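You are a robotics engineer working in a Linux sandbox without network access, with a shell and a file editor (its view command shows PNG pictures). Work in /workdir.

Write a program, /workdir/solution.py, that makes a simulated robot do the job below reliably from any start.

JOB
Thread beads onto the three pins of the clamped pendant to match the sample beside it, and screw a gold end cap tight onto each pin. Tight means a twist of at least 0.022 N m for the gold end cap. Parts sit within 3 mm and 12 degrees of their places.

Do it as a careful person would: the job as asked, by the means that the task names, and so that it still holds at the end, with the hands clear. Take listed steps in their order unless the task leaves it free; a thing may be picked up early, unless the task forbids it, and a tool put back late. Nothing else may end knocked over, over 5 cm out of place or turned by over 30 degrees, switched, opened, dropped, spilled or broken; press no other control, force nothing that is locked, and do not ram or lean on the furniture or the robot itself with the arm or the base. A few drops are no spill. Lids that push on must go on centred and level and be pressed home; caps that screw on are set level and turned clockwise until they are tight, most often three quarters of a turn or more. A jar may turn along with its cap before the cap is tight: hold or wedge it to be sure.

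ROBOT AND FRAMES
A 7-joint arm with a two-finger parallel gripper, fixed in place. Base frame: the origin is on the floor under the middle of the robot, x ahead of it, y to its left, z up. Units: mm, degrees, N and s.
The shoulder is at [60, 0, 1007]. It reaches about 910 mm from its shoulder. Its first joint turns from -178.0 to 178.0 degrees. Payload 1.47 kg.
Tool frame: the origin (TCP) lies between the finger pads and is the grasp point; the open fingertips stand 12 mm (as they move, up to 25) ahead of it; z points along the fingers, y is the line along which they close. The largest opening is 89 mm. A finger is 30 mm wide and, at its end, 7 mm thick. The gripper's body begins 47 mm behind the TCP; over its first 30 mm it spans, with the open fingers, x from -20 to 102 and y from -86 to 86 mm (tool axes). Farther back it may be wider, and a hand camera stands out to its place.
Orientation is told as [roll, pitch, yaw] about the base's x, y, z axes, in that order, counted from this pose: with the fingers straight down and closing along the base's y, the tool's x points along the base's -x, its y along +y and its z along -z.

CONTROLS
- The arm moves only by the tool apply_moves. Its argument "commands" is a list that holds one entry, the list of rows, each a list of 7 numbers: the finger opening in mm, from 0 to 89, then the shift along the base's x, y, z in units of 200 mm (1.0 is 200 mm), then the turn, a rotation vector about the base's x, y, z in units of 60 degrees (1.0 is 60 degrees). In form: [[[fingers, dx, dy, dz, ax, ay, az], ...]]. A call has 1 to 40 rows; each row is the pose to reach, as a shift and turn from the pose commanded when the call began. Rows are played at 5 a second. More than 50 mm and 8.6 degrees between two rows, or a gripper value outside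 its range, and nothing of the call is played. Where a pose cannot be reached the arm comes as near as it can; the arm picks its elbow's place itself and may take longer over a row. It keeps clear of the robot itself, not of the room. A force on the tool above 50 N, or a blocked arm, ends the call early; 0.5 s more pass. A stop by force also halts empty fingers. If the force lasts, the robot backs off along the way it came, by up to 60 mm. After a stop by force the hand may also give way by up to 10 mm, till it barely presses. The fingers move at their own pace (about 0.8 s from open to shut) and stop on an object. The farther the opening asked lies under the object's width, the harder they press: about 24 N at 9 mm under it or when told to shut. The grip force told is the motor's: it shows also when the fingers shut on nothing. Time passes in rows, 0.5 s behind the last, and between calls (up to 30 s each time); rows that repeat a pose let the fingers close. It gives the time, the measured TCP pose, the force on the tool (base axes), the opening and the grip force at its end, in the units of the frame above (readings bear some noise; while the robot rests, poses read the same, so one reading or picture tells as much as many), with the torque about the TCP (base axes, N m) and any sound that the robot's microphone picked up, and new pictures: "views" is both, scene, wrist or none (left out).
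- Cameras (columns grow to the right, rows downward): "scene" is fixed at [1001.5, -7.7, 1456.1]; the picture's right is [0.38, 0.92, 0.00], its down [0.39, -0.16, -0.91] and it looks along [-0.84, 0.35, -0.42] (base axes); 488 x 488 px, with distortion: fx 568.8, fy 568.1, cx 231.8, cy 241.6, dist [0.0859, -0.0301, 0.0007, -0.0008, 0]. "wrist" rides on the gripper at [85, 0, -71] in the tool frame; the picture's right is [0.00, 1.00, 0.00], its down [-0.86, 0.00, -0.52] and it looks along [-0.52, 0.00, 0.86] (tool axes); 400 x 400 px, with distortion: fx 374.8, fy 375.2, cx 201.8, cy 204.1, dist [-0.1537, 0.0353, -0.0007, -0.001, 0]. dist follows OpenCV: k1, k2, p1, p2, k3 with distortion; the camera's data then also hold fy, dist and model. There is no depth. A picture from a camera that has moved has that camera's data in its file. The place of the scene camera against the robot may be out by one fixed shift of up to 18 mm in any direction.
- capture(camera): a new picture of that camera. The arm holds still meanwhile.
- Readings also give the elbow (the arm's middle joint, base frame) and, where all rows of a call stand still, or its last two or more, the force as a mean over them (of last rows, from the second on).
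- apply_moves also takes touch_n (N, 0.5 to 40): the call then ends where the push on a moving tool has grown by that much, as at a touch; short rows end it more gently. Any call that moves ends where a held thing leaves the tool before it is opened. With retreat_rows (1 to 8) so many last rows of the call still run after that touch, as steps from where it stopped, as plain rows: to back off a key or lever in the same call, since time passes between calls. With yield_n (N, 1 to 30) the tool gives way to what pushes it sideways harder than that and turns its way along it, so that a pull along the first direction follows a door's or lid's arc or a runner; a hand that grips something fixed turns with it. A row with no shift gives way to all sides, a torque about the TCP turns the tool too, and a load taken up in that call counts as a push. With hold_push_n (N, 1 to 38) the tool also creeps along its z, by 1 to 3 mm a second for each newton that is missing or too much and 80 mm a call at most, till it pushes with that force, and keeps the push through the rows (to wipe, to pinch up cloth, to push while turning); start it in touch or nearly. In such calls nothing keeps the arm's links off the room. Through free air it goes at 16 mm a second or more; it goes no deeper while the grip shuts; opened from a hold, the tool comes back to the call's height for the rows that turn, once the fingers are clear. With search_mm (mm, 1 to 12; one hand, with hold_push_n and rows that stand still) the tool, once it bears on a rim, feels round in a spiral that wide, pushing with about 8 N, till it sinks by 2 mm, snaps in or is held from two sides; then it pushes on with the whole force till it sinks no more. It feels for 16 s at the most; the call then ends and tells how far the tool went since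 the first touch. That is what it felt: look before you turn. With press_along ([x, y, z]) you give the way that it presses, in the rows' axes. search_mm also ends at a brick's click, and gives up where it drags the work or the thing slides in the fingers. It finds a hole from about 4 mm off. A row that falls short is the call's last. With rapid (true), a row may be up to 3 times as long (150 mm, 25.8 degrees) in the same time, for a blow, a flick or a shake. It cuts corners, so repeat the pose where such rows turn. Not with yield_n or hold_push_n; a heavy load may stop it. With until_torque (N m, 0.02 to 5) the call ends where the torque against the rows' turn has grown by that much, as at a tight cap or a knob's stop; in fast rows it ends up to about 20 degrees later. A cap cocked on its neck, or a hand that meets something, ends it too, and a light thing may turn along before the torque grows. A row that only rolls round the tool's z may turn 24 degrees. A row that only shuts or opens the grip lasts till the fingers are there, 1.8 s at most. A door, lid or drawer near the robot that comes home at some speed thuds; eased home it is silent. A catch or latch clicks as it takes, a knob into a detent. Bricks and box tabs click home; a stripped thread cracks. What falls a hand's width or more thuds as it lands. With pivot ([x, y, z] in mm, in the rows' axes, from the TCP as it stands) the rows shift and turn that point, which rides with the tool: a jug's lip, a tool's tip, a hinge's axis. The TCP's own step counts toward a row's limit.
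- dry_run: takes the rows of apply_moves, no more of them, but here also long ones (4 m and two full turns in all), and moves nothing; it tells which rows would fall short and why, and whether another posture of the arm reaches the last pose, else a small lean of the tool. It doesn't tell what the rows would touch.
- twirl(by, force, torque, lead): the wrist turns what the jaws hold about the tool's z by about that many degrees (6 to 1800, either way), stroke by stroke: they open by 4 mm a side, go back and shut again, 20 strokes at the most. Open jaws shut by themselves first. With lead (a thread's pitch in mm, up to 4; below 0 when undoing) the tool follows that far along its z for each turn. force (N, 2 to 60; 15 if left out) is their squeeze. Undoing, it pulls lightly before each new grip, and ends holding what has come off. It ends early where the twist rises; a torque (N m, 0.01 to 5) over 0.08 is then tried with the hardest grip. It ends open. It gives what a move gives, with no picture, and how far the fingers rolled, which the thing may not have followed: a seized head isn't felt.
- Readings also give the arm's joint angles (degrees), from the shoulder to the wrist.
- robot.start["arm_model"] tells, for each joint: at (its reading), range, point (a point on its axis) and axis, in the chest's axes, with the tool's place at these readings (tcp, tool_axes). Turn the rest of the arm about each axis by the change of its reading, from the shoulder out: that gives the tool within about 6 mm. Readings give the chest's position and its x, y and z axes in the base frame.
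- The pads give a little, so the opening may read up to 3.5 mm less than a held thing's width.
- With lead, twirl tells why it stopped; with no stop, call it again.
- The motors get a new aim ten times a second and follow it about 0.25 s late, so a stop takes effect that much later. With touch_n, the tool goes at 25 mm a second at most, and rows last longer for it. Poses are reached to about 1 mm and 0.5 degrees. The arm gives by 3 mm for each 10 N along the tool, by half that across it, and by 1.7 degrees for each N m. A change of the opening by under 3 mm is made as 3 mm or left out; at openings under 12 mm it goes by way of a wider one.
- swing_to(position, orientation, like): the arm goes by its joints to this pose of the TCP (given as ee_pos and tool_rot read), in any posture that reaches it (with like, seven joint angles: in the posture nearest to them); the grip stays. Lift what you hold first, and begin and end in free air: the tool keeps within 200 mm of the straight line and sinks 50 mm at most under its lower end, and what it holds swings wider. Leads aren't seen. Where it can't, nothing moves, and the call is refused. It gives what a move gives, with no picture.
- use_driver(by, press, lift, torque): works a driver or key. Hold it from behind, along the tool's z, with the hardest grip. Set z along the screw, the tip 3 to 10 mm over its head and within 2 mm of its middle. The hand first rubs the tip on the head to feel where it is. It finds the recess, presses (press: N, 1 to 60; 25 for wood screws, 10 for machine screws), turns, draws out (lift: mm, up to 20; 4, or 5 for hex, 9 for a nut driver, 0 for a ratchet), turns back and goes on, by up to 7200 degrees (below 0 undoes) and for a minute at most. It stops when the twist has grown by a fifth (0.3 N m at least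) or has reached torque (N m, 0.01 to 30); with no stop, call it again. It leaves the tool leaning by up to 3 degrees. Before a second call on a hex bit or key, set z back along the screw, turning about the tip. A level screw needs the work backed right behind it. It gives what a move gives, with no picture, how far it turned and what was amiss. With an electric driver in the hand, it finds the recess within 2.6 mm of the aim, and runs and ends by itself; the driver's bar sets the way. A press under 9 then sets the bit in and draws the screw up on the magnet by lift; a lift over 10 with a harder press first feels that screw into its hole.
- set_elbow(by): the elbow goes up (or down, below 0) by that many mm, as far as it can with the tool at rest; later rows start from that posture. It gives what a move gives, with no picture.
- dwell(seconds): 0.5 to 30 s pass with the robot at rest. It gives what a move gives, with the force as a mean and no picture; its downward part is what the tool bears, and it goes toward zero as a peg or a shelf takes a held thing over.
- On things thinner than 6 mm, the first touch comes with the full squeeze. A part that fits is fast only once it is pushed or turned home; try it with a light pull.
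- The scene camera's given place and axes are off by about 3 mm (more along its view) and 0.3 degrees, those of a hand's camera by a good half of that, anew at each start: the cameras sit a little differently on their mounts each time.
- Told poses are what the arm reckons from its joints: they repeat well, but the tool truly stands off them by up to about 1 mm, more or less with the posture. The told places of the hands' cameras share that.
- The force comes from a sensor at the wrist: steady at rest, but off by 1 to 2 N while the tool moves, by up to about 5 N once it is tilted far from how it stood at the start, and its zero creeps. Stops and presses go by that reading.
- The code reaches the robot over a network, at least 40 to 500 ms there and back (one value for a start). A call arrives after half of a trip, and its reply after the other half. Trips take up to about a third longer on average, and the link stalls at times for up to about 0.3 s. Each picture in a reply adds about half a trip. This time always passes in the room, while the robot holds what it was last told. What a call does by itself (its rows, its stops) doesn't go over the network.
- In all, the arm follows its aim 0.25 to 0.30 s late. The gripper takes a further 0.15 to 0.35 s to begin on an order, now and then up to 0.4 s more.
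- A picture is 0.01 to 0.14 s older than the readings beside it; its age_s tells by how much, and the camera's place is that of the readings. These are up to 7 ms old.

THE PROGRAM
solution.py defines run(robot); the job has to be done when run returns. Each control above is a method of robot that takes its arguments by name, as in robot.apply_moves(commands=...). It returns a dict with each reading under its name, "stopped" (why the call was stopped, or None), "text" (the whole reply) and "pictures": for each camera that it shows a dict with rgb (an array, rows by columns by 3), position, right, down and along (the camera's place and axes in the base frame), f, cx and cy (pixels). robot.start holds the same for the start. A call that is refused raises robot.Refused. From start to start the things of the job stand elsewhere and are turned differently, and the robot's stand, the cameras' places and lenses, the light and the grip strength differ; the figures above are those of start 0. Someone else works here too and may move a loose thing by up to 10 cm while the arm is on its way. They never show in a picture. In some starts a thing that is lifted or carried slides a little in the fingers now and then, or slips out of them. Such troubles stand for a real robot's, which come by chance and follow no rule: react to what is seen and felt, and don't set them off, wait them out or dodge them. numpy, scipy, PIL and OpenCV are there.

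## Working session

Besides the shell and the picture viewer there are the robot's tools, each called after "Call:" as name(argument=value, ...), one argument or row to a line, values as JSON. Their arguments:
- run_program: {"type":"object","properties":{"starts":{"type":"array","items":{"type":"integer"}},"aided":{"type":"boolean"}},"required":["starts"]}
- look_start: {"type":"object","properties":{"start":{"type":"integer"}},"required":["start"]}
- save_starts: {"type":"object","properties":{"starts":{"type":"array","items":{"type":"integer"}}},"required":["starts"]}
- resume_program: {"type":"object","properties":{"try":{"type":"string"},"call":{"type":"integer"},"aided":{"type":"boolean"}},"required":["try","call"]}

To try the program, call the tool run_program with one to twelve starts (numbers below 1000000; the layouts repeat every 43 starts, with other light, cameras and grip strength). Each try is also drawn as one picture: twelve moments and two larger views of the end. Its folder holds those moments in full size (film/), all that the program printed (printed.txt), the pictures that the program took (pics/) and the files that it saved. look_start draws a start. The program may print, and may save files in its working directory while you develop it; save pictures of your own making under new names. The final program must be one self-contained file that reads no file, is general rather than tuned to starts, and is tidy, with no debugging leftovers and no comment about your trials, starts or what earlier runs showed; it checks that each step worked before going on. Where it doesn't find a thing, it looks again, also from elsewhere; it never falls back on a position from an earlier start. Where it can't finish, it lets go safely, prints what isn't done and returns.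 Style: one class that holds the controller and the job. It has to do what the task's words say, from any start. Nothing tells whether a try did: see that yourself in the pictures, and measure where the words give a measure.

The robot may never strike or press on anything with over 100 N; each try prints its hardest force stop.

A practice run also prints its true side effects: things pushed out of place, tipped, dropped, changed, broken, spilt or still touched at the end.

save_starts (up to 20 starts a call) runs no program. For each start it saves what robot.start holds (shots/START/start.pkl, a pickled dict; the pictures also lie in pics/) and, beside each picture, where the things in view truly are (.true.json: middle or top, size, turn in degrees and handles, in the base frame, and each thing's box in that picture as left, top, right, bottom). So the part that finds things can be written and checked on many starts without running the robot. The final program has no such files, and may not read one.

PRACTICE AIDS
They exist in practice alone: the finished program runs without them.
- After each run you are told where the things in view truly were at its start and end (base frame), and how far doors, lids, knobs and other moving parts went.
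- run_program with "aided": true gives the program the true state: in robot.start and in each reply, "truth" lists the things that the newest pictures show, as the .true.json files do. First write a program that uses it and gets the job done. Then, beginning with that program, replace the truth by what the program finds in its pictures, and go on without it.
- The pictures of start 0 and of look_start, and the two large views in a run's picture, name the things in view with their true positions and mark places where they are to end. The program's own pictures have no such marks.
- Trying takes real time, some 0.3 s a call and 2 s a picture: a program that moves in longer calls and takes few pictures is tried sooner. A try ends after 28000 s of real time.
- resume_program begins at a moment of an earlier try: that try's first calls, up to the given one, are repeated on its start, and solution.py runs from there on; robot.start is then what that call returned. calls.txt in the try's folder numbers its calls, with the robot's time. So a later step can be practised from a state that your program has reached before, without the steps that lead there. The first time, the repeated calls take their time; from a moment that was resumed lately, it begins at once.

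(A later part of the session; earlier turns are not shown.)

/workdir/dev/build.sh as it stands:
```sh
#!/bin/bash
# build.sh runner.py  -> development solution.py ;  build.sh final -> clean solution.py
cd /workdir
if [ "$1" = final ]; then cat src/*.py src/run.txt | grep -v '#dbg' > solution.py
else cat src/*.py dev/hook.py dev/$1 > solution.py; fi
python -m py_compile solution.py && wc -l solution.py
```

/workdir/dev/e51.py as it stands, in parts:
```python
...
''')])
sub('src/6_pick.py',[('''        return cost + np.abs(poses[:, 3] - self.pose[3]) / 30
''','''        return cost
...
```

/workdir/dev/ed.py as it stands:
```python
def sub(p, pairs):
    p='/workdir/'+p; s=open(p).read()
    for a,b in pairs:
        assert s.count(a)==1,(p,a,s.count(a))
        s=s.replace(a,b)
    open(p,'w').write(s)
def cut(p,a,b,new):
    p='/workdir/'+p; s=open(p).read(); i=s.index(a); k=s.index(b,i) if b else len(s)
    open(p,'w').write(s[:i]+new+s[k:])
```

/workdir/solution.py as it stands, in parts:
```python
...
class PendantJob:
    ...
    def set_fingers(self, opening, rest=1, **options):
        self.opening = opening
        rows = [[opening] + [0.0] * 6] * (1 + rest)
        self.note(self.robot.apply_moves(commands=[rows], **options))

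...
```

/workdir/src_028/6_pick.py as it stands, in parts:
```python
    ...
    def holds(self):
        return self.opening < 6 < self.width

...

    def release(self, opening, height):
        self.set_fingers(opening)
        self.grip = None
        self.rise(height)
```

View /workdir/runs/032_start14/film.png

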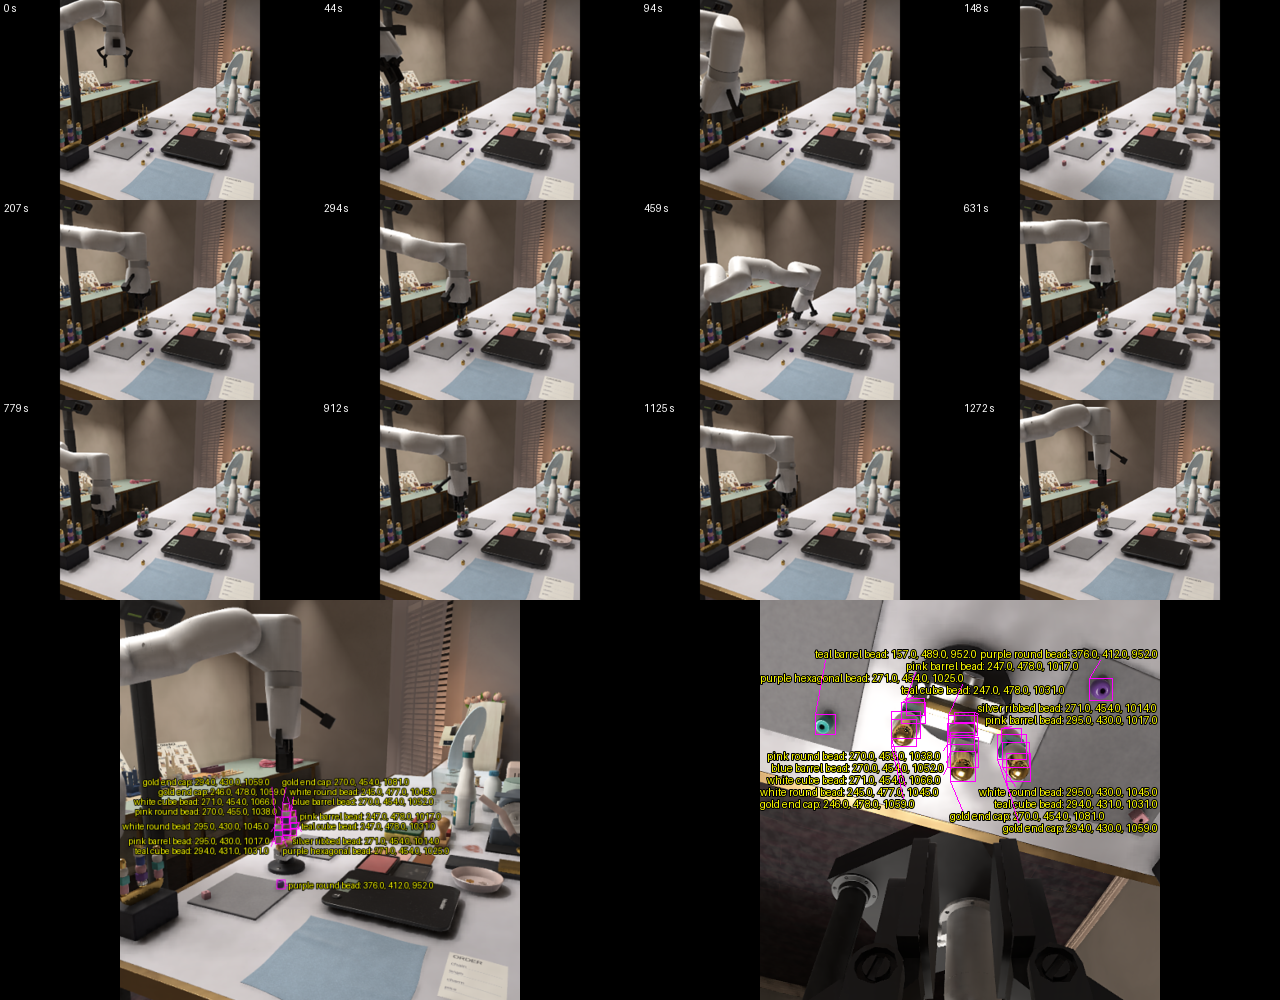

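```bash
cd /workdir; dev/build.sh final; grep -n "dbg\|print" solution.py; awk 'length>100' solution.py | wc -l; python -m pyflakes solution.py 2>/dev/null; grep -n "open(\|pickle\|import" solution.py; grep -n "#" solution.py | grep -v "# ----" | cut -c1-130; cp solution.py dev/final_033.py
```

```text
1544 solution.py
1531:            print("Done: all beads are threaded and the three end caps are tight.")
1533:            print(f"Not finished: {trouble}.")
1536:                print(f"Pin {number}: {pin.beads} beads on, end cap {cap}.")
1540:            print(f"The hand could not be cleared: {trouble}.")
0
7:from itertools import product
8:from types import SimpleNamespace
10:import cv2
11:import numpy as np
12:from scipy import ndimage
13:from scipy.optimize import least_squares
14:from scipy.spatial.transform import Rotation
18:# The hand, in tool axes.
26:# Log-chroma (red against green, yellow against blue) as seen beside the neutral bench.
33:# Number of flat sides (0 for round), and the outline as (radius, height) about the middle.
48:# Low things that pieces lie on or against: the bead boards and the clamp's round foot.
55:# An outline is traced on rays from the piece's middle, and predicted from its tangents.
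62:# The pendant: where its pins stand along it, and heights above the bench.
68:# What stands tall, as blocks of (half length, half width, foot, top).
73:# How far down a pin a bead is surely on it, and the places, as (distance, bearing from the
74:# hand's heading), at which a bore is tried on the pin's tip one after another.
79:# Screwing a cap on: half a stroke's angle, the fingers' openings, and the firm twist (N m).
853:            # The metal bead's hollow end mirrors the dark above it, out to its bright rim.
1196:        # Leaning the hand stands the piece up, unless it would tip back or fall too far.
1208:        # Flat sides can be held by their upper half, round ones only past their middle.
1361:                # A piece that left the fingers just over the pin may have fallen onto it.
1407:        # Only at the tall middle pin is there room for the hand to stand askew to the row.
1448:            # A cap that binds this early is cocked, and has to come off again.
1509:        # The outer pins come first, while there is most room beside the tall middle one.
```

Call:
run_program(
  starts=[123,166,209,250,301,347,392,441,487,530,577,622],
)

```text
start 123: the program ran to its end; ended at 1031 s after 479 calls; force stops 0; side effects: none; picture: runs/033_start123/film.png
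truly, at the start (base frame, mm): pink barrel bead middle [475.0, 382.0, 952.0], turned 54.0 degrees; teal cube bead middle [260.0, 516.0, 951.0], turned -157.0 degrees; white round bead middle [590.0, 412.0, 947.0], turned 180.0 degrees; silver ribbed bead middle [268.0, 563.0, 949.0], turned 160.0 degrees; purple hexagonal bead middle [543.0, 207.0, 946.0], turned -40.0 degrees; pink round bead middle [348.0, 407.0, 947.0], turned 74.0 degrees; blue barrel bead middle [467.0, 286.0, 952.0], turned 136.0 degrees; white cube bead middle [338.0, 578.0, 951.0], turned -25.0 degrees; pink barrel bead middle [339.0, 504.0, 952.0], turned -129.0 degrees; teal cube bead middle [389.0, 387.0, 946.0], turned 156.0 degrees; white round bead middle [240.0, 651.0, 947.0], turned 157.0 degrees; gold end cap middle [331.0, 540.0, 952.0], turned -43.0 degrees; gold end cap middle [582.0, 323.0, 952.0], turned -180.0 degrees; gold end cap middle [538.0, 330.0, 952.0], turned 11.0 degrees; pink cube bead middle [518.0, 270.0, 951.0], turned -25.0 degrees; flocked bead board middle [518.0, 341.0, 942.0], turned -45.0 degrees
truly, at the end (base frame, mm): pink barrel bead middle [436.0, 430.0, 1017.0], turned -65.0 degrees; teal cube bead middle [388.0, 478.0, 1031.0], turned -180.0 degrees; white round bead middle [436.0, 431.0, 1045.0], turned 113.0 degrees; silver ribbed bead middle [412.0, 454.0, 1014.0], turned 158.0 degrees; purple hexagonal bead middle [412.0, 455.0, 1025.0], turned -60.0 degrees; pink round bead middle [412.0, 455.0, 1038.0], turned 16.0 degrees; blue barrel bead middle [411.0, 454.0, 1052.0], turned 135.0 degrees; white cube bead middle [413.0, 454.0, 1066.0], turned -91.0 degrees; pink barrel bead middle [388.0, 479.0, 1017.0], turned 66.0 degrees; teal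 cube bead middle [436.0, 431.0, 1031.0], turned -177.0 degrees; white round bead middle [388.0, 478.0, 1045.0], turned 158.0 degrees; gold end cap middle [436.0, 430.0, 1059.0], turned -42.0 degrees; gold end cap middle [412.0, 454.0, 1081.0], turned -25.0 degrees; gold end cap middle [387.0, 478.0, 1059.0], turned 13.0 degrees; teal barrel bead middle [333.0, 470.0, 952.0], turned -23.0 degrees; purple round bead middle [518.0, 412.0, 952.0], turned -25.0 degrees
truly, parts that move: bench scale tare button slides from 0 (shut) to 2 (open) mm: -0 at the start, -0 to -0 on the way, -0 at the end
Done: all beads are threaded and the three end caps are tight.

start 166: the program ran to its end; ended at 1016 s after 462 calls; force stops 0; side effects: none; picture: runs/033_start166/film.png
truly, at the start (base frame, mm): pink barrel bead middle [475.0, 382.0, 952.0], turned 54.0 degrees; teal cube bead middle [260.0, 516.0, 951.0], turned -157.0 degrees; white round bead middle [590.0, 413.0, 947.0], turned 180.0 degrees; silver ribbed bead middle [267.0, 563.0, 949.0], turned 160.0 degrees; purple hexagonal bead middle [543.0, 207.0, 946.0], turned -40.0 degrees; pink round bead middle [348.0, 407.0, 947.0], turned 74.0 degrees; blue barrel bead middle [467.0, 287.0, 952.0], turned 136.0 degrees; white cube bead middle [338.0, 578.0, 951.0], turned -25.0 degrees; pink barrel bead middle [339.0, 504.0, 952.0], turned -129.0 degrees; teal cube bead middle [389.0, 387.0, 946.0], turned 156.0 degrees; white round bead middle [240.0, 651.0, 947.0], turned 157.0 degrees; gold end cap middle [331.0, 540.0, 952.0], turned -43.0 degrees; gold end cap middle [582.0, 323.0, 952.0], turned -180.0 degrees; gold end cap middle [538.0, 330.0, 952.0], turned 11.0 degrees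; teal barrel bead middle [333.0, 470.0, 952.0], turned -23.0 degrees; flocked bead board middle [331.0, 540.0, 942.0], turned -43.0 degrees
truly, at the end (base frame, mm): pink barrel bead middle [436.0, 431.0, 1017.0], turned 77.0 degrees; teal cube bead middle [387.0, 479.0, 1031.0], turned -91.0 degrees; white round bead middle [435.0, 431.0, 1045.0], turned 114.0 degrees; silver ribbed bead middle [412.0, 455.0, 1014.0], turned 159.0 degrees; purple hexagonal bead middle [412.0, 455.0, 1025.0], turned -59.0 degrees; pink round bead middle [412.0, 455.0, 1038.0], turned 0.0 degrees; blue barrel bead middle [412.0, 454.0, 1052.0], turned 136.0 degrees; white cube bead middle [411.0, 454.0, 1066.0], turned -90.0 degrees; pink barrel bead middle [387.0, 479.0, 1017.0], turned 70.0 degrees; teal cube bead middle [436.0, 430.0, 1031.0], turned -178.0 degrees; white round bead middle [388.0, 479.0, 1045.0], turned 92.0 degrees; gold end cap middle [435.0, 430.0, 1059.0], turned -42.0 degrees; gold end cap middle [411.0, 454.0, 1081.0], turned -28.0 degrees; gold end cap middle [387.0, 478.0, 1059.0], turned 14.0 degrees; teal barrel bead middle [333.0, 470.0, 952.0], turned -23.0 degrees; purple round bead middle [517.0, 412.0, 952.0], turned -25.0 degrees
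truly, parts that move: bench scale tare button slides from 0 (shut) to 2 (open) mm: -0 at the start, -0 to -0 on the way, -0 at the end
Done: all beads are threaded and the three end caps are tight.

start 209: the program ran to its end; ended at 960 s after 445 calls; force stops 0; side effects: none; picture: runs/033_start209/film.png
truly, at the start (base frame, mm): pink barrel bead middle [475.0, 382.0, 952.0], turned 54.0 degrees; teal cube bead middle [260.0, 516.0, 951.0], turned -157.0 degrees; white round bead middle [590.0, 412.0, 947.0], turned 180.0 degrees; silver ribbed bead middle [268.0, 563.0, 949.0], turned 160.0 degrees; purple hexagonal bead middle [543.0, 207.0, 946.0], turned -40.0 degrees; pink round bead middle [348.0, 407.0, 947.0], turned 74.0 degrees; blue barrel bead middle [467.0, 286.0, 952.0], turned 136.0 degrees; white cube bead middle [338.0, 578.0, 951.0], turned -25.0 degrees; pink barrel bead middle [339.0, 504.0, 952.0], turned -129.0 degrees; teal cube bead middle [389.0, 387.0, 946.0], turned 156.0 degrees; white round bead middle [240.0, 651.0, 947.0], turned 157.0 degrees; gold end cap middle [331.0, 540.0, 952.0], turned -43.0 degrees; gold end cap middle [582.0, 323.0, 952.0], turned -180.0 degrees; gold end cap middle [538.0, 330.0, 952.0], turned 11.0 degrees; teal barrel bead middle [333.0, 470.0, 952.0], turned -23.0 degrees
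truly, at the end (base frame, mm): pink barrel bead middle [436.0, 431.0, 1017.0], turned -157.0 degrees; teal cube bead middle [388.0, 478.0, 1031.0], turned -179.0 degrees; white round bead middle [436.0, 431.0, 1045.0], turned 122.0 degrees; silver ribbed bead middle [412.0, 454.0, 1014.0], turned 158.0 degrees; purple hexagonal bead middle [412.0, 455.0, 1025.0], turned -59.0 degrees; pink round bead middle [412.0, 454.0, 1038.0], turned 24.0 degrees; blue barrel bead middle [413.0, 454.0, 1052.0], turned 136.0 degrees; white cube bead middle [413.0, 454.0, 1066.0], turned -90.0 degrees; pink barrel bead middle [388.0, 478.0, 1017.0], turned -160.0 degrees; teal cube bead middle [436.0, 431.0, 1031.0], turned -178.0 degrees; white round bead middle [388.0, 479.0, 1045.0], turned 158.0 degrees; gold end cap middle [436.0, 430.0, 1059.0], turned -41.0 degrees; gold end cap middle [412.0, 454.0, 1081.0], turned -27.0 degrees; gold end cap middle [387.0, 478.0, 1059.0], turned 15.0 degrees; teal barrel bead middle [333.0, 470.0, 952.0], turned -23.0 degrees; purple round bead middle [518.0, 412.0, 952.0], turned -25.0 degrees
truly, parts that move: bench scale tare button slides from 0 (shut) to 2 (open) mm: -0 at the start, -0 to -0 on the way, -0 at the end
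Done: all beads are threaded and the three end caps are tight.

start 250: the program ran to its end; ended at 1055 s after 421 calls; force stops 0; side effects: none; picture: runs/033_start250/film.png
truly, at the start (base frame, mm): pink barrel bead middle [138.0, 429.0, 947.0], turned 15.0 degrees; teal cube bead middle [43.0, 462.0, 946.0], turned -10.0 degrees; white round bead middle [327.0, 447.0, 947.0], turned 141.0 degrees; silver ribbed bead middle [44.0, 607.0, 949.0], turned 60.0 degrees; purple hexagonal bead middle [317.0, 273.0, 951.0], turned -30.0 degrees; pink round bead middle [238.0, 572.0, 947.0], turned -118.0 degrees; blue barrel bead middle [246.0, 279.0, 952.0], turned -30.0 degrees; white cube bead middle [192.0, 599.0, 946.0], turned 101.0 degrees; pink barrel bead middle [181.0, 408.0, 947.0], turned 5.0 degrees; teal cube bead middle [208.0, 287.0, 951.0], turned -45.0 degrees; white round bead middle [159.0, 662.0, 947.0], turned -23.0 degrees; gold end cap middle [80.0, 586.0, 952.0], turned -46.0 degrees; gold end cap middle [423.0, 250.0, 947.0], turned -107.0 degrees; gold end cap middle [285.0, 311.0, 952.0], turned -50.0 degrees; teal barrel bead middle [80.0, 515.0, 952.0], turned -26.0 degrees; flocked bead board middle [80.0, 586.0, 942.0], turned -46.0 degrees
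truly, at the end (base frame, mm): pink barrel bead middle [175.0, 479.0, 1017.0], turned -66.0 degrees; teal cube bead middle [175.0, 479.0, 1031.0], turned 2.0 degrees; white round bead middle [224.0, 430.0, 1045.0], turned 141.0 degrees; silver ribbed bead middle [199.0, 455.0, 1014.0], turned 61.0 degrees; purple hexagonal bead middle [200.0, 455.0, 1025.0], turned -58.0 degrees; pink round bead middle [199.0, 454.0, 1038.0], turned -111.0 degrees; blue barrel bead middle [199.0, 455.0, 1052.0], turned -29.0 degrees; white cube bead middle [199.0, 455.0, 1066.0], turned 91.0 degrees; pink barrel bead middle [223.0, 430.0, 1017.0], turned -3.0 degrees; teal cube bead middle [223.0, 430.0, 1031.0], turned 1.0 degrees; white round bead middle [175.0, 478.0, 1045.0], turned -15.0 degrees; gold end cap middle [175.0, 478.0, 1059.0], turned -43.0 degrees; gold end cap middle [199.0, 454.0, 1081.0], turned -47.0 degrees; gold end cap middle [223.0, 430.0, 1059.0], turned -47.0 degrees; purple round bead middle [291.0, 381.0, 952.0], turned -30.0 degrees; teal barrel bead middle [80.0, 515.0, 952.0], turned -26.0 degrees
truly, parts that move: bench scale tare button slides from 0 (shut) to 2 (open) mm: -0 at the start, -0 to -0 on the way, -0 at the end
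Done: all beads are threaded and the three end caps are tight.

start 301: the program ran to its end; ended at 925 s after 413 calls; force stops 0; side effects: none; picture: runs/033_start301/film.png
truly, at the start (base frame, mm): pink barrel bead middle [320.0, 232.0, 952.0], turned -29.0 degrees; teal cube bead middle [95.0, 334.0, 946.0], turned 38.0 degrees; white round bead middle [408.0, 348.0, 947.0], turned -165.0 degrees; silver ribbed bead middle [107.0, 467.0, 949.0], turned -78.0 degrees; purple hexagonal bead middle [412.0, 139.0, 949.0], turned 163.0 degrees; pink round bead middle [319.0, 397.0, 947.0], turned -4.0 degrees; blue barrel bead middle [288.0, 183.0, 952.0], turned -40.0 degrees; white cube bead middle [162.0, 501.0, 951.0], turned 158.0 degrees; pink barrel bead middle [327.0, 349.0, 947.0], turned -70.0 degrees; teal cube bead middle [176.0, 256.0, 946.0], turned 142.0 degrees; white round bead middle [61.0, 484.0, 947.0], turned 3.0 degrees; gold end cap middle [157.0, 419.0, 952.0], turned -45.0 degrees; gold end cap middle [480.0, 269.0, 947.0], turned 170.0 degrees; gold end cap middle [353.0, 195.0, 952.0], turned -49.0 degrees; teal barrel bead middle [157.0, 348.0, 952.0], turned -25.0 degrees; flocked bead board middle [157.0, 419.0, 942.0], turned -45.0 degrees
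truly, at the end (base frame, mm): pink barrel bead middle [294.0, 289.0, 1017.0], turned 137.0 degrees; teal cube bead middle [245.0, 337.0, 1031.0], turned 89.0 degrees; white round bead middle [295.0, 288.0, 1045.0], turned 135.0 degrees; silver ribbed bead middle [270.0, 313.0, 1014.0], turned -76.0 degrees; purple hexagonal bead middle [271.0, 312.0, 1025.0], turned 118.0 degrees; pink round bead middle [270.0, 313.0, 1038.0], turned 11.0 degrees; blue barrel bead middle [271.0, 312.0, 1052.0], turned -40.0 degrees; white cube bead middle [271.0, 312.0, 1066.0], turned 87.0 degrees; pink barrel bead middle [245.0, 337.0, 1017.0], turned 21.0 degrees; teal cube bead middle [294.0, 289.0, 1031.0], turned -92.0 degrees; white round bead middle [246.0, 337.0, 1045.0], turned 4.0 degrees; gold end cap middle [294.0, 289.0, 1059.0], turned -44.0 degrees; gold end cap middle [270.0, 313.0, 1081.0], turned 172.0 degrees; gold end cap middle [246.0, 337.0, 1059.0], turned -62.0 degrees; purple round bead middle [357.0, 266.0, 952.0], turned -29.0 degrees; teal barrel bead middle [157.0, 348.0, 952.0], turned -25.0 degrees
truly, parts that move: bench scale tare button slides from 0 (shut) to 2 (open) mm: -0 at the start, -0 to -0 on the way, -0 at the end
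Done: all beads are threaded and the three end caps are tight.

start 347: the program ran to its end; ended at 940 s after 434 calls; force stops 0; side effects: none; picture: runs/033_start347/film.png
truly, at the start (base frame, mm): pink barrel bead middle [394.0, 323.0, 952.0], turned -46.0 degrees; teal cube bead middle [136.0, 430.0, 949.0], turned -32.0 degrees; white round bead middle [548.0, 339.0, 947.0], turned -152.0 degrees; silver ribbed bead middle [119.0, 514.0, 949.0], turned 68.0 degrees; purple hexagonal bead middle [461.0, 165.0, 946.0], turned -10.0 degrees; pink round bead middle [351.0, 464.0, 947.0], turned 99.0 degrees; blue barrel bead middle [379.0, 271.0, 952.0], turned -52.0 degrees; white cube bead middle [229.0, 536.0, 951.0], turned -156.0 degrees; pink barrel bead middle [239.0, 488.0, 952.0], turned -103.0 degrees; teal cube bead middle [318.0, 286.0, 948.0], turned 35.0 degrees; white round bead middle [358.0, 528.0, 947.0], turned 65.0 degrees; gold end cap middle [204.0, 509.0, 952.0], turned -88.0 degrees; gold end cap middle [559.0, 218.0, 947.0], turned 108.0 degrees; gold end cap middle [414.0, 277.0, 952.0], turned -66.0 degrees; pink cube bead middle [389.0, 211.0, 951.0], turned -46.0 degrees; flocked bead board middle [414.0, 277.0, 942.0], turned -66.0 degrees
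truly, at the end (base frame, mm): pink barrel bead middle [365.0, 360.0, 1017.0], turned -30.0 degrees; teal cube bead middle [318.0, 407.0, 1031.0], turned 1.0 degrees; white round bead middle [317.0, 408.0, 1045.0], turned -156.0 degrees; silver ribbed bead middle [341.0, 384.0, 1014.0], turned 68.0 degrees; purple hexagonal bead middle [341.0, 384.0, 1025.0], turned -61.0 degrees; pink round bead middle [341.0, 384.0, 1038.0], turned -167.0 degrees; blue barrel bead middle [341.0, 384.0, 1052.0], turned -53.0 degrees; white cube bead middle [340.0, 384.0, 1066.0], turned -90.0 degrees; pink barrel bead middle [317.0, 408.0, 1017.0], turned -115.0 degrees; teal cube bead middle [365.0, 360.0, 1031.0], turned 2.0 degrees; white round bead middle [365.0, 360.0, 1045.0], turned 69.0 degrees; gold end cap middle [317.0, 407.0, 1059.0], turned -86.0 degrees; gold end cap middle [341.0, 383.0, 1081.0], turned 110.0 degrees; gold end cap middle [365.0, 359.0, 1059.0], turned -78.0 degrees; purple round bead middle [440.0, 344.0, 952.0], turned -46.0 degrees; flocked bead board middle [414.0, 278.0, 942.0], turned -66.0 degrees
truly, parts that move: bench scale tare button slides from 0 (shut) to 2 (open) mm: -0 at the start, -0 to -0 on the way, -0 at the end
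Done: all beads are threaded and the three end caps are tight.

start 392: the program ran to its end; ended at 950 s after 419 calls; force stops 0; side effects: none; picture: runs/033_start392/film.png
truly, at the start (base frame, mm): pink barrel bead middle [258.0, 369.0, 947.0], turned -78.0 degrees; teal cube bead middle [57.0, 477.0, 951.0], turned -32.0 degrees; white round bead middle [398.0, 403.0, 947.0], turned 96.0 degrees; silver ribbed bead middle [8.0, 581.0, 944.0], turned -29.0 degrees; purple hexagonal bead middle [382.0, 280.0, 951.0], turned -27.0 degrees; pink round bead middle [210.0, 575.0, 947.0], turned 3.0 degrees; blue barrel bead middle [311.0, 282.0, 952.0], turned -27.0 degrees; white cube bead middle [109.0, 550.0, 951.0], turned 27.0 degrees; pink barrel bead middle [143.0, 501.0, 952.0], turned -145.0 degrees; teal cube bead middle [210.0, 340.0, 946.0], turned -148.0 degrees; white round bead middle [34.0, 619.0, 947.0], turned -87.0 degrees; gold end cap middle [68.0, 521.0, 952.0], turned -73.0 degrees; gold end cap middle [522.0, 282.0, 947.0], turned 89.0 degrees; gold end cap middle [357.0, 338.0, 952.0], turned 63.0 degrees; pink cube bead middle [346.0, 245.0, 951.0], turned -27.0 degrees; flocked bead board middle [348.0, 316.0, 942.0], turned -47.0 degrees
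truly, at the end (base frame, mm): pink barrel bead middle [259.0, 395.0, 1017.0], turned -22.0 degrees; teal cube bead middle [210.0, 443.0, 1031.0], turned 2.0 degrees; white round bead middle [258.0, 395.0, 1045.0], turned 5.0 degrees; silver ribbed bead middle [235.0, 419.0, 1014.0], turned -24.0 degrees; purple hexagonal bead middle [235.0, 419.0, 1025.0], turned 2.0 degrees; pink round bead middle [234.0, 419.0, 1038.0], turned 3.0 degrees; blue barrel bead middle [234.0, 419.0, 1052.0], turned -23.0 degrees; white cube bead middle [234.0, 419.0, 1066.0], turned 1.0 degrees; pink barrel bead middle [210.0, 443.0, 1017.0], turned -146.0 degrees; teal cube bead middle [258.0, 395.0, 1031.0], turned -91.0 degrees; white round bead middle [210.0, 443.0, 1045.0], turned -74.0 degrees; gold end cap middle [211.0, 443.0, 1059.0], turned -71.0 degrees; gold end cap middle [235.0, 419.0, 1081.0], turned 91.0 degrees; gold end cap middle [259.0, 395.0, 1059.0], turned 81.0 degrees; teal barrel bead middle [118.0, 420.0, 952.0], turned -18.0 degrees; purple round bead middle [349.0, 387.0, 952.0], turned -27.0 degrees
truly, parts that move: bench scale tare button slides from 0 (shut) to 2 (open) mm: -0 at the start, -0 to -0 on the way, -0 at the end
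Done: all beads are threaded and the three end caps are tight.

start 441: the program ran to its end; ended at 908 s after 418 calls; force stops 0; side effects: none; picture: runs/033_start441/film.png
truly, at the start (base frame, mm): pink barrel bead middle [169.0, 297.0, 947.0], turned 97.0 degrees; teal cube bead middle [29.0, 415.0, 951.0], turned 100.0 degrees; white round bead middle [475.0, 295.0, 947.0], turned 175.0 degrees; silver ribbed bead middle [126.0, 576.0, 944.0], turned -119.0 degrees; purple hexagonal bead middle [397.0, 195.0, 951.0], turned -18.0 degrees; pink round bead middle [286.0, 418.0, 947.0], turned 179.0 degrees; blue barrel bead middle [245.0, 215.0, 947.0], turned 37.0 degrees; white cube bead middle [117.0, 478.0, 951.0], turned -54.0 degrees; pink barrel bead middle [180.0, 347.0, 946.0], turned -124.0 degrees; teal cube bead middle [219.0, 282.0, 946.0], turned 64.0 degrees; white round bead middle [-31.0, 487.0, 947.0], turned 111.0 degrees; gold end cap middle [129.0, 418.0, 952.0], turned -41.0 degrees; gold end cap middle [428.0, 234.0, 952.0], turned -38.0 degrees; gold end cap middle [358.0, 226.0, 952.0], turned -38.0 degrees; teal barrel bead middle [133.0, 347.0, 952.0], turned -21.0 degrees; flocked bead board middle [129.0, 418.0, 942.0], turned -41.0 degrees
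truly, at the end (base frame, mm): pink barrel bead middle [259.0, 325.0, 1017.0], turned -38.0 degrees; teal cube bead middle [210.0, 372.0, 1031.0], turned 177.0 degrees; white round bead middle [210.0, 373.0, 1045.0], turned -132.0 degrees; silver ribbed bead middle [235.0, 348.0, 1014.0], turned -113.0 degrees; purple hexagonal bead middle [234.0, 349.0, 1025.0], turned -3.0 degrees; pink round bead middle [235.0, 349.0, 1038.0], turned 134.0 degrees; blue barrel bead middle [234.0, 348.0, 1052.0], turned 37.0 degrees; white cube bead middle [235.0, 348.0, 1066.0], turned -92.0 degrees; pink barrel bead middle [210.0, 372.0, 1017.0], turned -45.0 degrees; teal cube bead middle [259.0, 324.0, 1031.0], turned 87.0 degrees; white round bead middle [258.0, 325.0, 1045.0], turned 113.0 degrees; gold end cap middle [259.0, 324.0, 1059.0], turned -40.0 degrees; gold end cap middle [235.0, 348.0, 1081.0], turned -38.0 degrees; gold end cap middle [211.0, 372.0, 1059.0], turned -31.0 degrees; teal barrel bead middle [132.0, 348.0, 952.0], turned -21.0 degrees; purple round bead middle [349.0, 296.0, 952.0], turned -18.0 degrees
truly, parts that move: bench scale tare button slides from 0 (shut) to 2 (open) mm: -0 at the start, -0 to -0 on the way, -0 at the end
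Done: all beads are threaded and the three end caps are tight.

start 487: the program ran to its end; ended at 1098 s after 458 calls; force stops 0; side effects: none; picture: runs/033_start487/film.png
truly, at the start (base frame, mm): pink barrel bead middle [248.0, 409.0, 947.0], turned -115.0 degrees; teal cube bead middle [85.0, 501.0, 947.0], turned -18.0 degrees; white round bead middle [472.0, 416.0, 947.0], turned 38.0 degrees; silver ribbed bead middle [231.0, 639.0, 944.0], turned 135.0 degrees; purple hexagonal bead middle [446.0, 437.0, 946.0], turned -49.0 degrees; pink round bead middle [307.0, 543.0, 947.0], turned -150.0 degrees; blue barrel bead middle [278.0, 293.0, 947.0], turned 51.0 degrees; white cube bead middle [204.0, 609.0, 951.0], turned -132.0 degrees; pink barrel bead middle [189.0, 458.0, 947.0], turned -160.0 degrees; teal cube bead middle [198.0, 380.0, 946.0], turned -44.0 degrees; white round bead middle [62.0, 678.0, 947.0], turned -28.0 degrees; gold end cap middle [157.0, 560.0, 952.0], turned -45.0 degrees; gold end cap middle [522.0, 383.0, 947.0], turned 149.0 degrees; gold end cap middle [376.0, 341.0, 952.0], turned -45.0 degrees; pink cube bead middle [376.0, 270.0, 951.0], turned -25.0 degrees; sample pendant stand middle [428.0, 169.0, 1014.0], turned -46.0 degrees
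truly, at the end (base frame, mm): pink barrel bead middle [294.0, 430.0, 1017.0], turned 37.0 degrees; teal cube bead middle [246.0, 478.0, 1031.0], turned 179.0 degrees; white round bead middle [294.0, 430.0, 1045.0], turned 38.0 degrees; silver ribbed bead middle [270.0, 455.0, 1014.0], turned -155.0 degrees; purple hexagonal bead middle [270.0, 454.0, 1025.0], turned -60.0 degrees; pink round bead middle [270.0, 455.0, 1038.0], turned -120.0 degrees; blue barrel bead middle [270.0, 454.0, 1052.0], turned 141.0 degrees; white cube bead middle [270.0, 454.0, 1066.0], turned -180.0 degrees; pink barrel bead middle [246.0, 478.0, 1017.0], turned -163.0 degrees; teal cube bead middle [294.0, 431.0, 1031.0], turned -90.0 degrees; white round bead middle [246.0, 479.0, 1045.0], turned -21.0 degrees; gold end cap middle [294.0, 430.0, 1059.0], turned -44.0 degrees; gold end cap middle [270.0, 454.0, 1081.0], turned -121.0 degrees; gold end cap middle [246.0, 478.0, 1059.0], turned -58.0 degrees; purple round bead middle [376.0, 412.0, 952.0], turned -25.0 degrees; teal barrel bead middle [157.0, 489.0, 952.0], turned -25.0 degrees
truly, parts that move: bench scale tare button slides from 0 (shut) to 2 (open) mm: -0 at the start, -0 to -0 on the way, -0 at the end
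Done: all beads are threaded and the three end caps are tight.

start 530: the program ran to its end; ended at 1047 s after 478 calls; force stops 0; side effects: none; picture: runs/033_start530/film.png
truly, at the start (base frame, mm): pink barrel bead middle [248.0, 409.0, 947.0], turned -115.0 degrees; teal cube bead middle [85.0, 501.0, 947.0], turned -18.0 degrees; white round bead middle [472.0, 416.0, 947.0], turned 38.0 degrees; silver ribbed bead middle [231.0, 639.0, 944.0], turned 135.0 degrees; purple hexagonal bead middle [446.0, 437.0, 946.0], turned -49.0 degrees; pink round bead middle [307.0, 543.0, 947.0], turned -150.0 degrees; blue barrel bead middle [278.0, 293.0, 947.0], turned 51.0 degrees; white cube bead middle [204.0, 609.0, 951.0], turned -132.0 degrees; pink barrel bead middle [189.0, 458.0, 947.0], turned -160.0 degrees; teal cube bead middle [198.0, 380.0, 946.0], turned -44.0 degrees; white round bead middle [62.0, 678.0, 947.0], turned -28.0 degrees; gold end cap middle [157.0, 560.0, 952.0], turned -45.0 degrees; gold end cap middle [522.0, 383.0, 947.0], turned 149.0 degrees; gold end cap middle [376.0, 341.0, 952.0], turned -45.0 degrees; teal barrel bead middle [157.0, 489.0, 952.0], turned -25.0 degrees; flocked bead board middle [157.0, 560.0, 942.0], turned -45.0 degrees
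truly, at the end (base frame, mm): pink barrel bead middle [294.0, 429.0, 1017.0], turned 129.0 degrees; teal cube bead middle [246.0, 478.0, 1031.0], turned 179.0 degrees; white round bead middle [294.0, 430.0, 1045.0], turned 36.0 degrees; silver ribbed bead middle [270.0, 455.0, 1014.0], turned 159.0 degrees; purple hexagonal bead middle [270.0, 455.0, 1025.0], turned -60.0 degrees; pink round bead middle [270.0, 454.0, 1038.0], turned -135.0 degrees; blue barrel bead middle [270.0, 454.0, 1052.0], turned 10.0 degrees; white cube bead middle [271.0, 454.0, 1066.0], turned -180.0 degrees; pink barrel bead middle [246.0, 478.0, 1017.0], turned 173.0 degrees; teal cube bead middle [294.0, 430.0, 1031.0], turned -91.0 degrees; white round bead middle [246.0, 478.0, 1045.0], turned -31.0 degrees; gold end cap middle [294.0, 430.0, 1059.0], turned -45.0 degrees; gold end cap middle [270.0, 454.0, 1081.0], turned -121.0 degrees; gold end cap middle [246.0, 478.0, 1059.0], turned -58.0 degrees; purple round bead middle [376.0, 412.0, 952.0], turned -25.0 degrees; teal barrel bead middle [157.0, 489.0, 952.0], turned -25.0 degrees
truly, parts that move: bench scale tare button slides from 0 (shut) to 2 (open) mm: -0 at the start, -0 to -0 on the way, -0 at the end
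Done: all beads are threaded and the three end caps are tight.

start 577: the program ran to its end; ended at 1155 s after 465 calls; force stops 0; side effects: none; picture: runs/033_start577/film.png
truly, at the start (base frame, mm): pink barrel bead middle [343.0, 535.0, 947.0], turned -87.0 degrees; teal cube bead middle [136.0, 479.0, 951.0], turned -15.0 degrees; white round bead middle [407.0, 480.0, 947.0], turned -95.0 degrees; silver ribbed bead middle [151.0, 552.0, 949.0], turned 66.0 degrees; purple hexagonal bead middle [506.0, 314.0, 946.0], turned 179.0 degrees; pink round bead middle [281.0, 590.0, 947.0], turned -77.0 degrees; blue barrel bead middle [311.0, 272.0, 947.0], turned -84.0 degrees; white cube bead middle [211.0, 670.0, 946.0], turned 140.0 degrees; pink barrel bead middle [198.0, 514.0, 952.0], turned 122.0 degrees; teal cube bead middle [325.0, 341.0, 951.0], turned 0.0 degrees; white round bead middle [111.0, 680.0, 947.0], turned -85.0 degrees; gold end cap middle [164.0, 520.0, 952.0], turned -35.0 degrees; gold end cap middle [492.0, 273.0, 947.0], turned -33.0 degrees; gold end cap middle [375.0, 354.0, 952.0], turned 12.0 degrees; teal barrel bead middle [177.0, 450.0, 952.0], turned -15.0 degrees; flocked bead board middle [164.0, 520.0, 942.0], turned -35.0 degrees
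truly, at the end (base frame, mm): pink barrel bead middle [294.0, 430.0, 1017.0], turned -87.0 degrees; teal cube bead middle [246.0, 478.0, 1031.0], turned 1.0 degrees; white round bead middle [294.0, 431.0, 1045.0], turned -96.0 degrees; silver ribbed bead middle [270.0, 454.0, 1014.0], turned 67.0 degrees; purple hexagonal bead middle [269.0, 455.0, 1025.0], turned -179.0 degrees; pink round bead middle [270.0, 455.0, 1038.0], turned -75.0 degrees; blue barrel bead middle [270.0, 454.0, 1052.0], turned -83.0 degrees; white cube bead middle [269.0, 454.0, 1066.0], turned -179.0 degrees; pink barrel bead middle [247.0, 479.0, 1017.0], turned 135.0 degrees; teal cube bead middle [295.0, 430.0, 1031.0], turned 0.0 degrees; white round bead middle [246.0, 479.0, 1045.0], turned -99.0 degrees; gold end cap middle [294.0, 430.0, 1059.0], turned -33.0 degrees; gold end cap middle [270.0, 454.0, 1081.0], turned -32.0 degrees; gold end cap middle [246.0, 478.0, 1059.0], turned 43.0 degrees; teal barrel bead middle [177.0, 450.0, 952.0], turned -15.0 degrees; purple round bead middle [376.0, 412.0, 952.0], turned -25.0 degrees
truly, parts that move: bench scale tare button slides from 0 (shut) to 2 (open) mm: -0 at the start, -0 to -0 on the way, -0 at the end
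Done: all beads are threaded and the three end caps are tight.

start 622: the program ran to its end; ended at 865 s after 409 calls; force stops 0; side effects: none; picture: runs/033_start622/film.png
truly, at the start (base frame, mm): pink barrel bead middle [527.0, 232.0, 947.0], turned -16.0 degrees; teal cube bead middle [403.0, 227.0, 946.0], turned -78.0 degrees; white round bead middle [575.0, 120.0, 947.0], turned -176.0 degrees; silver ribbed bead middle [393.0, 467.0, 944.0], turned 64.0 degrees; purple hexagonal bead middle [446.0, -27.0, 951.0], turned -70.0 degrees; pink round bead middle [549.0, 155.0, 947.0], turned 171.0 degrees; blue barrel bead middle [409.0, 54.0, 952.0], turned 115.0 degrees; white cube bead middle [566.0, 267.0, 946.0], turned -107.0 degrees; pink barrel bead middle [421.0, 135.0, 947.0], turned 37.0 degrees; teal cube bead middle [360.0, 145.0, 946.0], turned 175.0 degrees; white round bead middle [522.0, 469.0, 947.0], turned 134.0 degrees; gold end cap middle [444.0, 348.0, 952.0], turned 104.0 degrees; gold end cap middle [496.0, -27.0, 952.0], turned -90.0 degrees; gold end cap middle [446.0, 23.0, 952.0], turned -90.0 degrees; teal barrel bead middle [407.0, 285.0, 952.0], turned -70.0 degrees; flocked bead board middle [457.0, 335.0, 942.0], turned -90.0 degrees
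truly, at the end (base frame, mm): pink barrel bead middle [463.0, 215.0, 1017.0], turned -91.0 degrees; teal cube bead middle [463.0, 146.0, 1031.0], turned 134.0 degrees; white round bead middle [463.0, 146.0, 1045.0], turned -176.0 degrees; silver ribbed bead middle [463.0, 180.0, 1014.0], turned 68.0 degrees; purple hexagonal bead middle [462.0, 180.0, 1025.0], turned -45.0 degrees; pink round bead middle [463.0, 180.0, 1038.0], turned 142.0 degrees; blue barrel bead middle [462.0, 181.0, 1052.0], turned 115.0 degrees; white cube bead middle [462.0, 180.0, 1066.0], turned -135.0 degrees; pink barrel bead middle [463.0, 146.0, 1017.0], turned 108.0 degrees; teal cube bead middle [463.0, 214.0, 1031.0], turned 136.0 degrees; white round bead middle [463.0, 214.0, 1045.0], turned 134.0 degrees; gold end cap middle [462.0, 180.0, 1081.0], turned 108.0 degrees; gold end cap middle [462.0, 214.0, 1059.0], turned -87.0 degrees; gold end cap middle [462.0, 146.0, 1059.0], turned -87.0 degrees; purple round bead middle [495.0, 73.0, 952.0], turned -70.0 degrees; teal barrel bead middle [407.0, 285.0, 952.0], turned -70.0 degrees
truly, parts that move: bench scale tare button slides from 0 (shut) to 2 (open) mm: -0 at the start, -0 to -0 on the way, -0 at the end
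Done: all beads are threaded and the three end caps are tight.
```

```bash
cd /workdir; ls runs/033_start123 | head; head -c 1200 runs/033_start123/calls.txt; echo; grep -h -o "stopped in row [0-9]*: [a-z ,]*" runs/033_*/calls.txt | sed 's/row [0-9]*//' | sort | uniq -c; grep -c "" runs/033_*/printed.txt; grep -h "left\|slip\|thud" runs/028_start23/calls.log | cut -c1-50,180-420 | head -5; grep -i "left\|slip\|thud" runs/028_start23/calls.txt | head -3
```

```text
calls.txt
film
film.png
pics
printed.txt
solution.py
1 3.3 s swing_to
2 5.4 s apply_moves
3 7.6 s apply_moves
4 9.9 s apply_moves
5 15.3 s apply_moves
6 16.6 s apply_moves
7 18.8 s apply_moves
8 23.4 s apply_moves
9 25.2 s apply_moves
10 27.3 s swing_to
11 31.7 s apply_moves
12 33.9 s apply_moves
13 36.4 s apply_moves
14 38.3 s apply_moves
15 40.4 s apply_moves
16 41.5 s apply_moves
17 45.9 s apply_moves
18 48.2 s apply_moves
19 50.4 s apply_moves
20 52.6 s apply_moves
21 54.8 s apply_moves
22 57.0 s apply_moves
23 59.2 s apply_moves
24 66.9 s apply_moves
25 69.8 s apply_moves
26 73.6 s apply_moves
27 77.1 s apply_moves
28 80.7 s apply_moves
29 82.8 s apply_moves
30 84.6 s apply_moves
31 88.0 s swing_to
32 91.9 s apply_moves
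33 94.0 s apply_moves
34 96.3 s apply_moves
35 98.5 s apply_moves
36 100.7 s apply_moves
37 112.3 s apply_moves
38 114.5 s apply_moves
39 119.9 s apply_moves
40 122.4 s apply_moves
41 127.2 s apply_moves
42 131.1 s apply_moves
43 134.2 s apply_moves
44 135.3 s apply_moves
45 138.1 s apply_moves
46 139.8 s apply_moves
47 140.7 s apply_moves
48 145.1 s apply_moves
49 147.3 s apply_moves
50 148.4 s apply_moves
51 150.9 s apply_moves
52 154.5 s apply_moves
53 156.0 s apply_moves
54 157.3 s apply_moves
55 159.7 s appl
runs/033_start123/printed.txt:1
runs/033_start166/printed.txt:1
runs/033_start209/printed.txt:1
runs/033_start250/printed.txt:1
runs/033_start301/printed.txt:1
runs/033_start347/printed.txt:1
runs/033_start392/printed.txt:1
runs/033_start441/printed.txt:1
runs/033_start487/printed.txt:1
runs/033_start530/printed.txt:1
runs/033_start577/printed.txt:1
runs/033_start622/printed.txt:1
202 apply 20  t=481.7 p=[257.9, 457.4, 1134.5] r=[ the held thing left the tool; the commanded pose is now the measured on  heard: thud 
# travel short [ 257.9   457.4  1134.5   -19.74  -ed one
```

View /workdir/runs/033_start622/film.png

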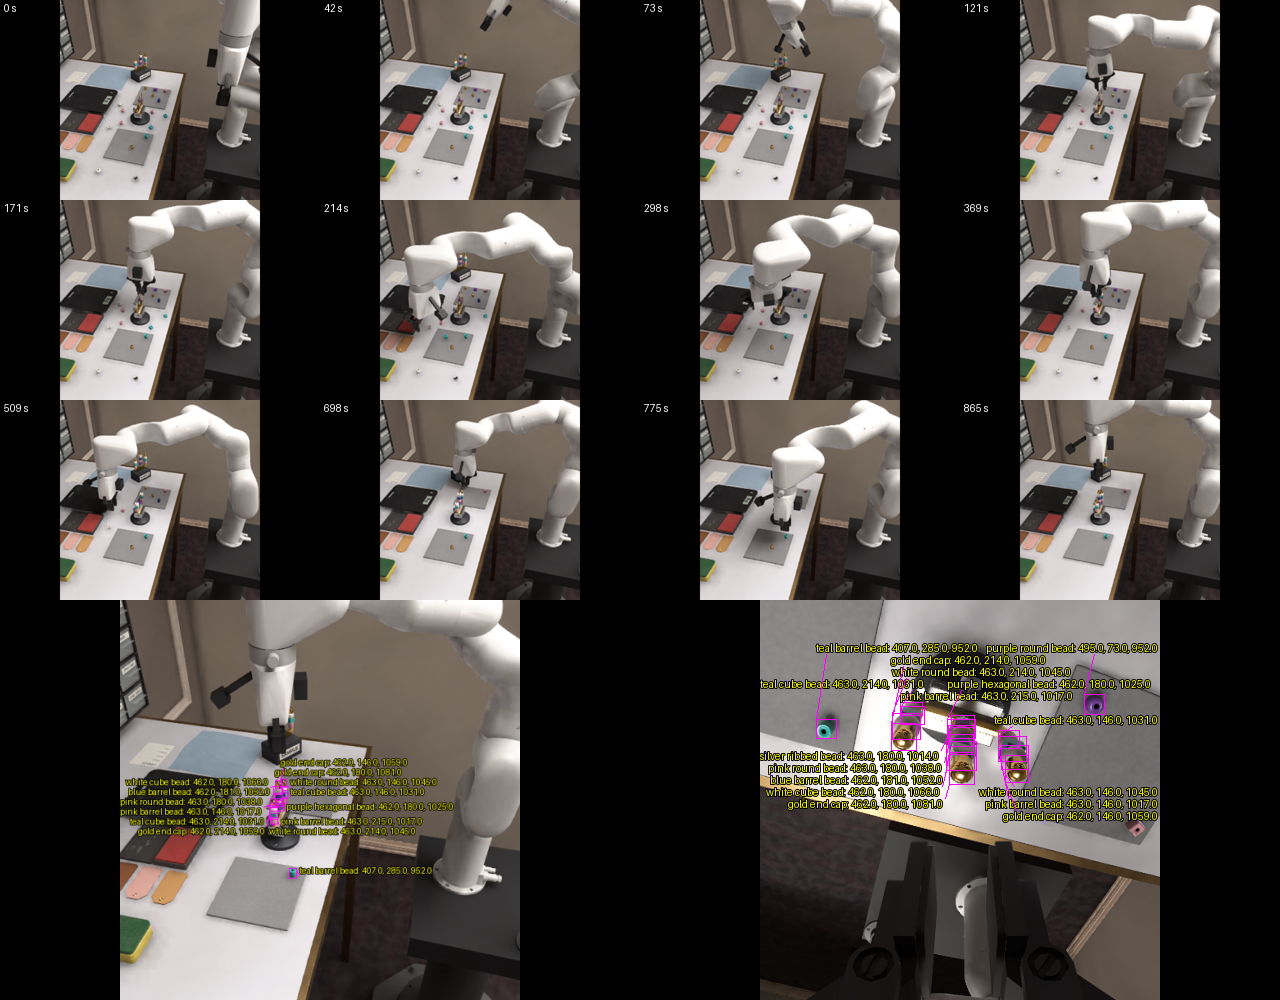

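```bash
cd /workdir/dev; python - <<'EOF'
from ed import *
sub('src/6_pick.py', [('''    def release(self, opening, height):
        self.set_fingers(opening)
''', '''    def release(self, opening, height):
        if self.grip is not None and not self.holds():
            piece = self.grip.piece
            print(f"A {piece.spot.colour} {piece.shape} piece slipped out of the fingers.")
        self.set_fingers(opening)
''')])
EOF
cd ..; dev/build.sh final; awk 'length>100' solution.py | wc -l; cp solution.py dev/final_034.py
python - <<'EOF'
import random
random.seed(5)
rest=[l for l in range(43) if l not in (37,35,0,3,5,11,14,18,20)]
random.shuffle(rest)
n=[43*random.randrange(20,20000)+l for l in rest]
for i in range(0,len(n),12): print(n[i:i+12], rest[i:i+12])
EOF
```

```text
1547 solution.py
0
[3367, 8354, 295997, 304459, 234558, 235463, 408499, 442803, 281106, 760653, 289394, 256803] [13, 12, 28, 19, 36, 38, 42, 32, 15, 26, 4, 7]
[278262, 540836, 421871, 31219, 509804, 585475, 234718, 206159, 372586, 92644, 468458, 425448] [9, 25, 41, 1, 39, 30, 24, 17, 34, 22, 16, 6]
[850634, 826758, 5617, 840617, 476987, 93890, 437601, 501554, 432136, 678262] [8, 40, 27, 10, 31, 21, 33, 2, 29, 23]
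```

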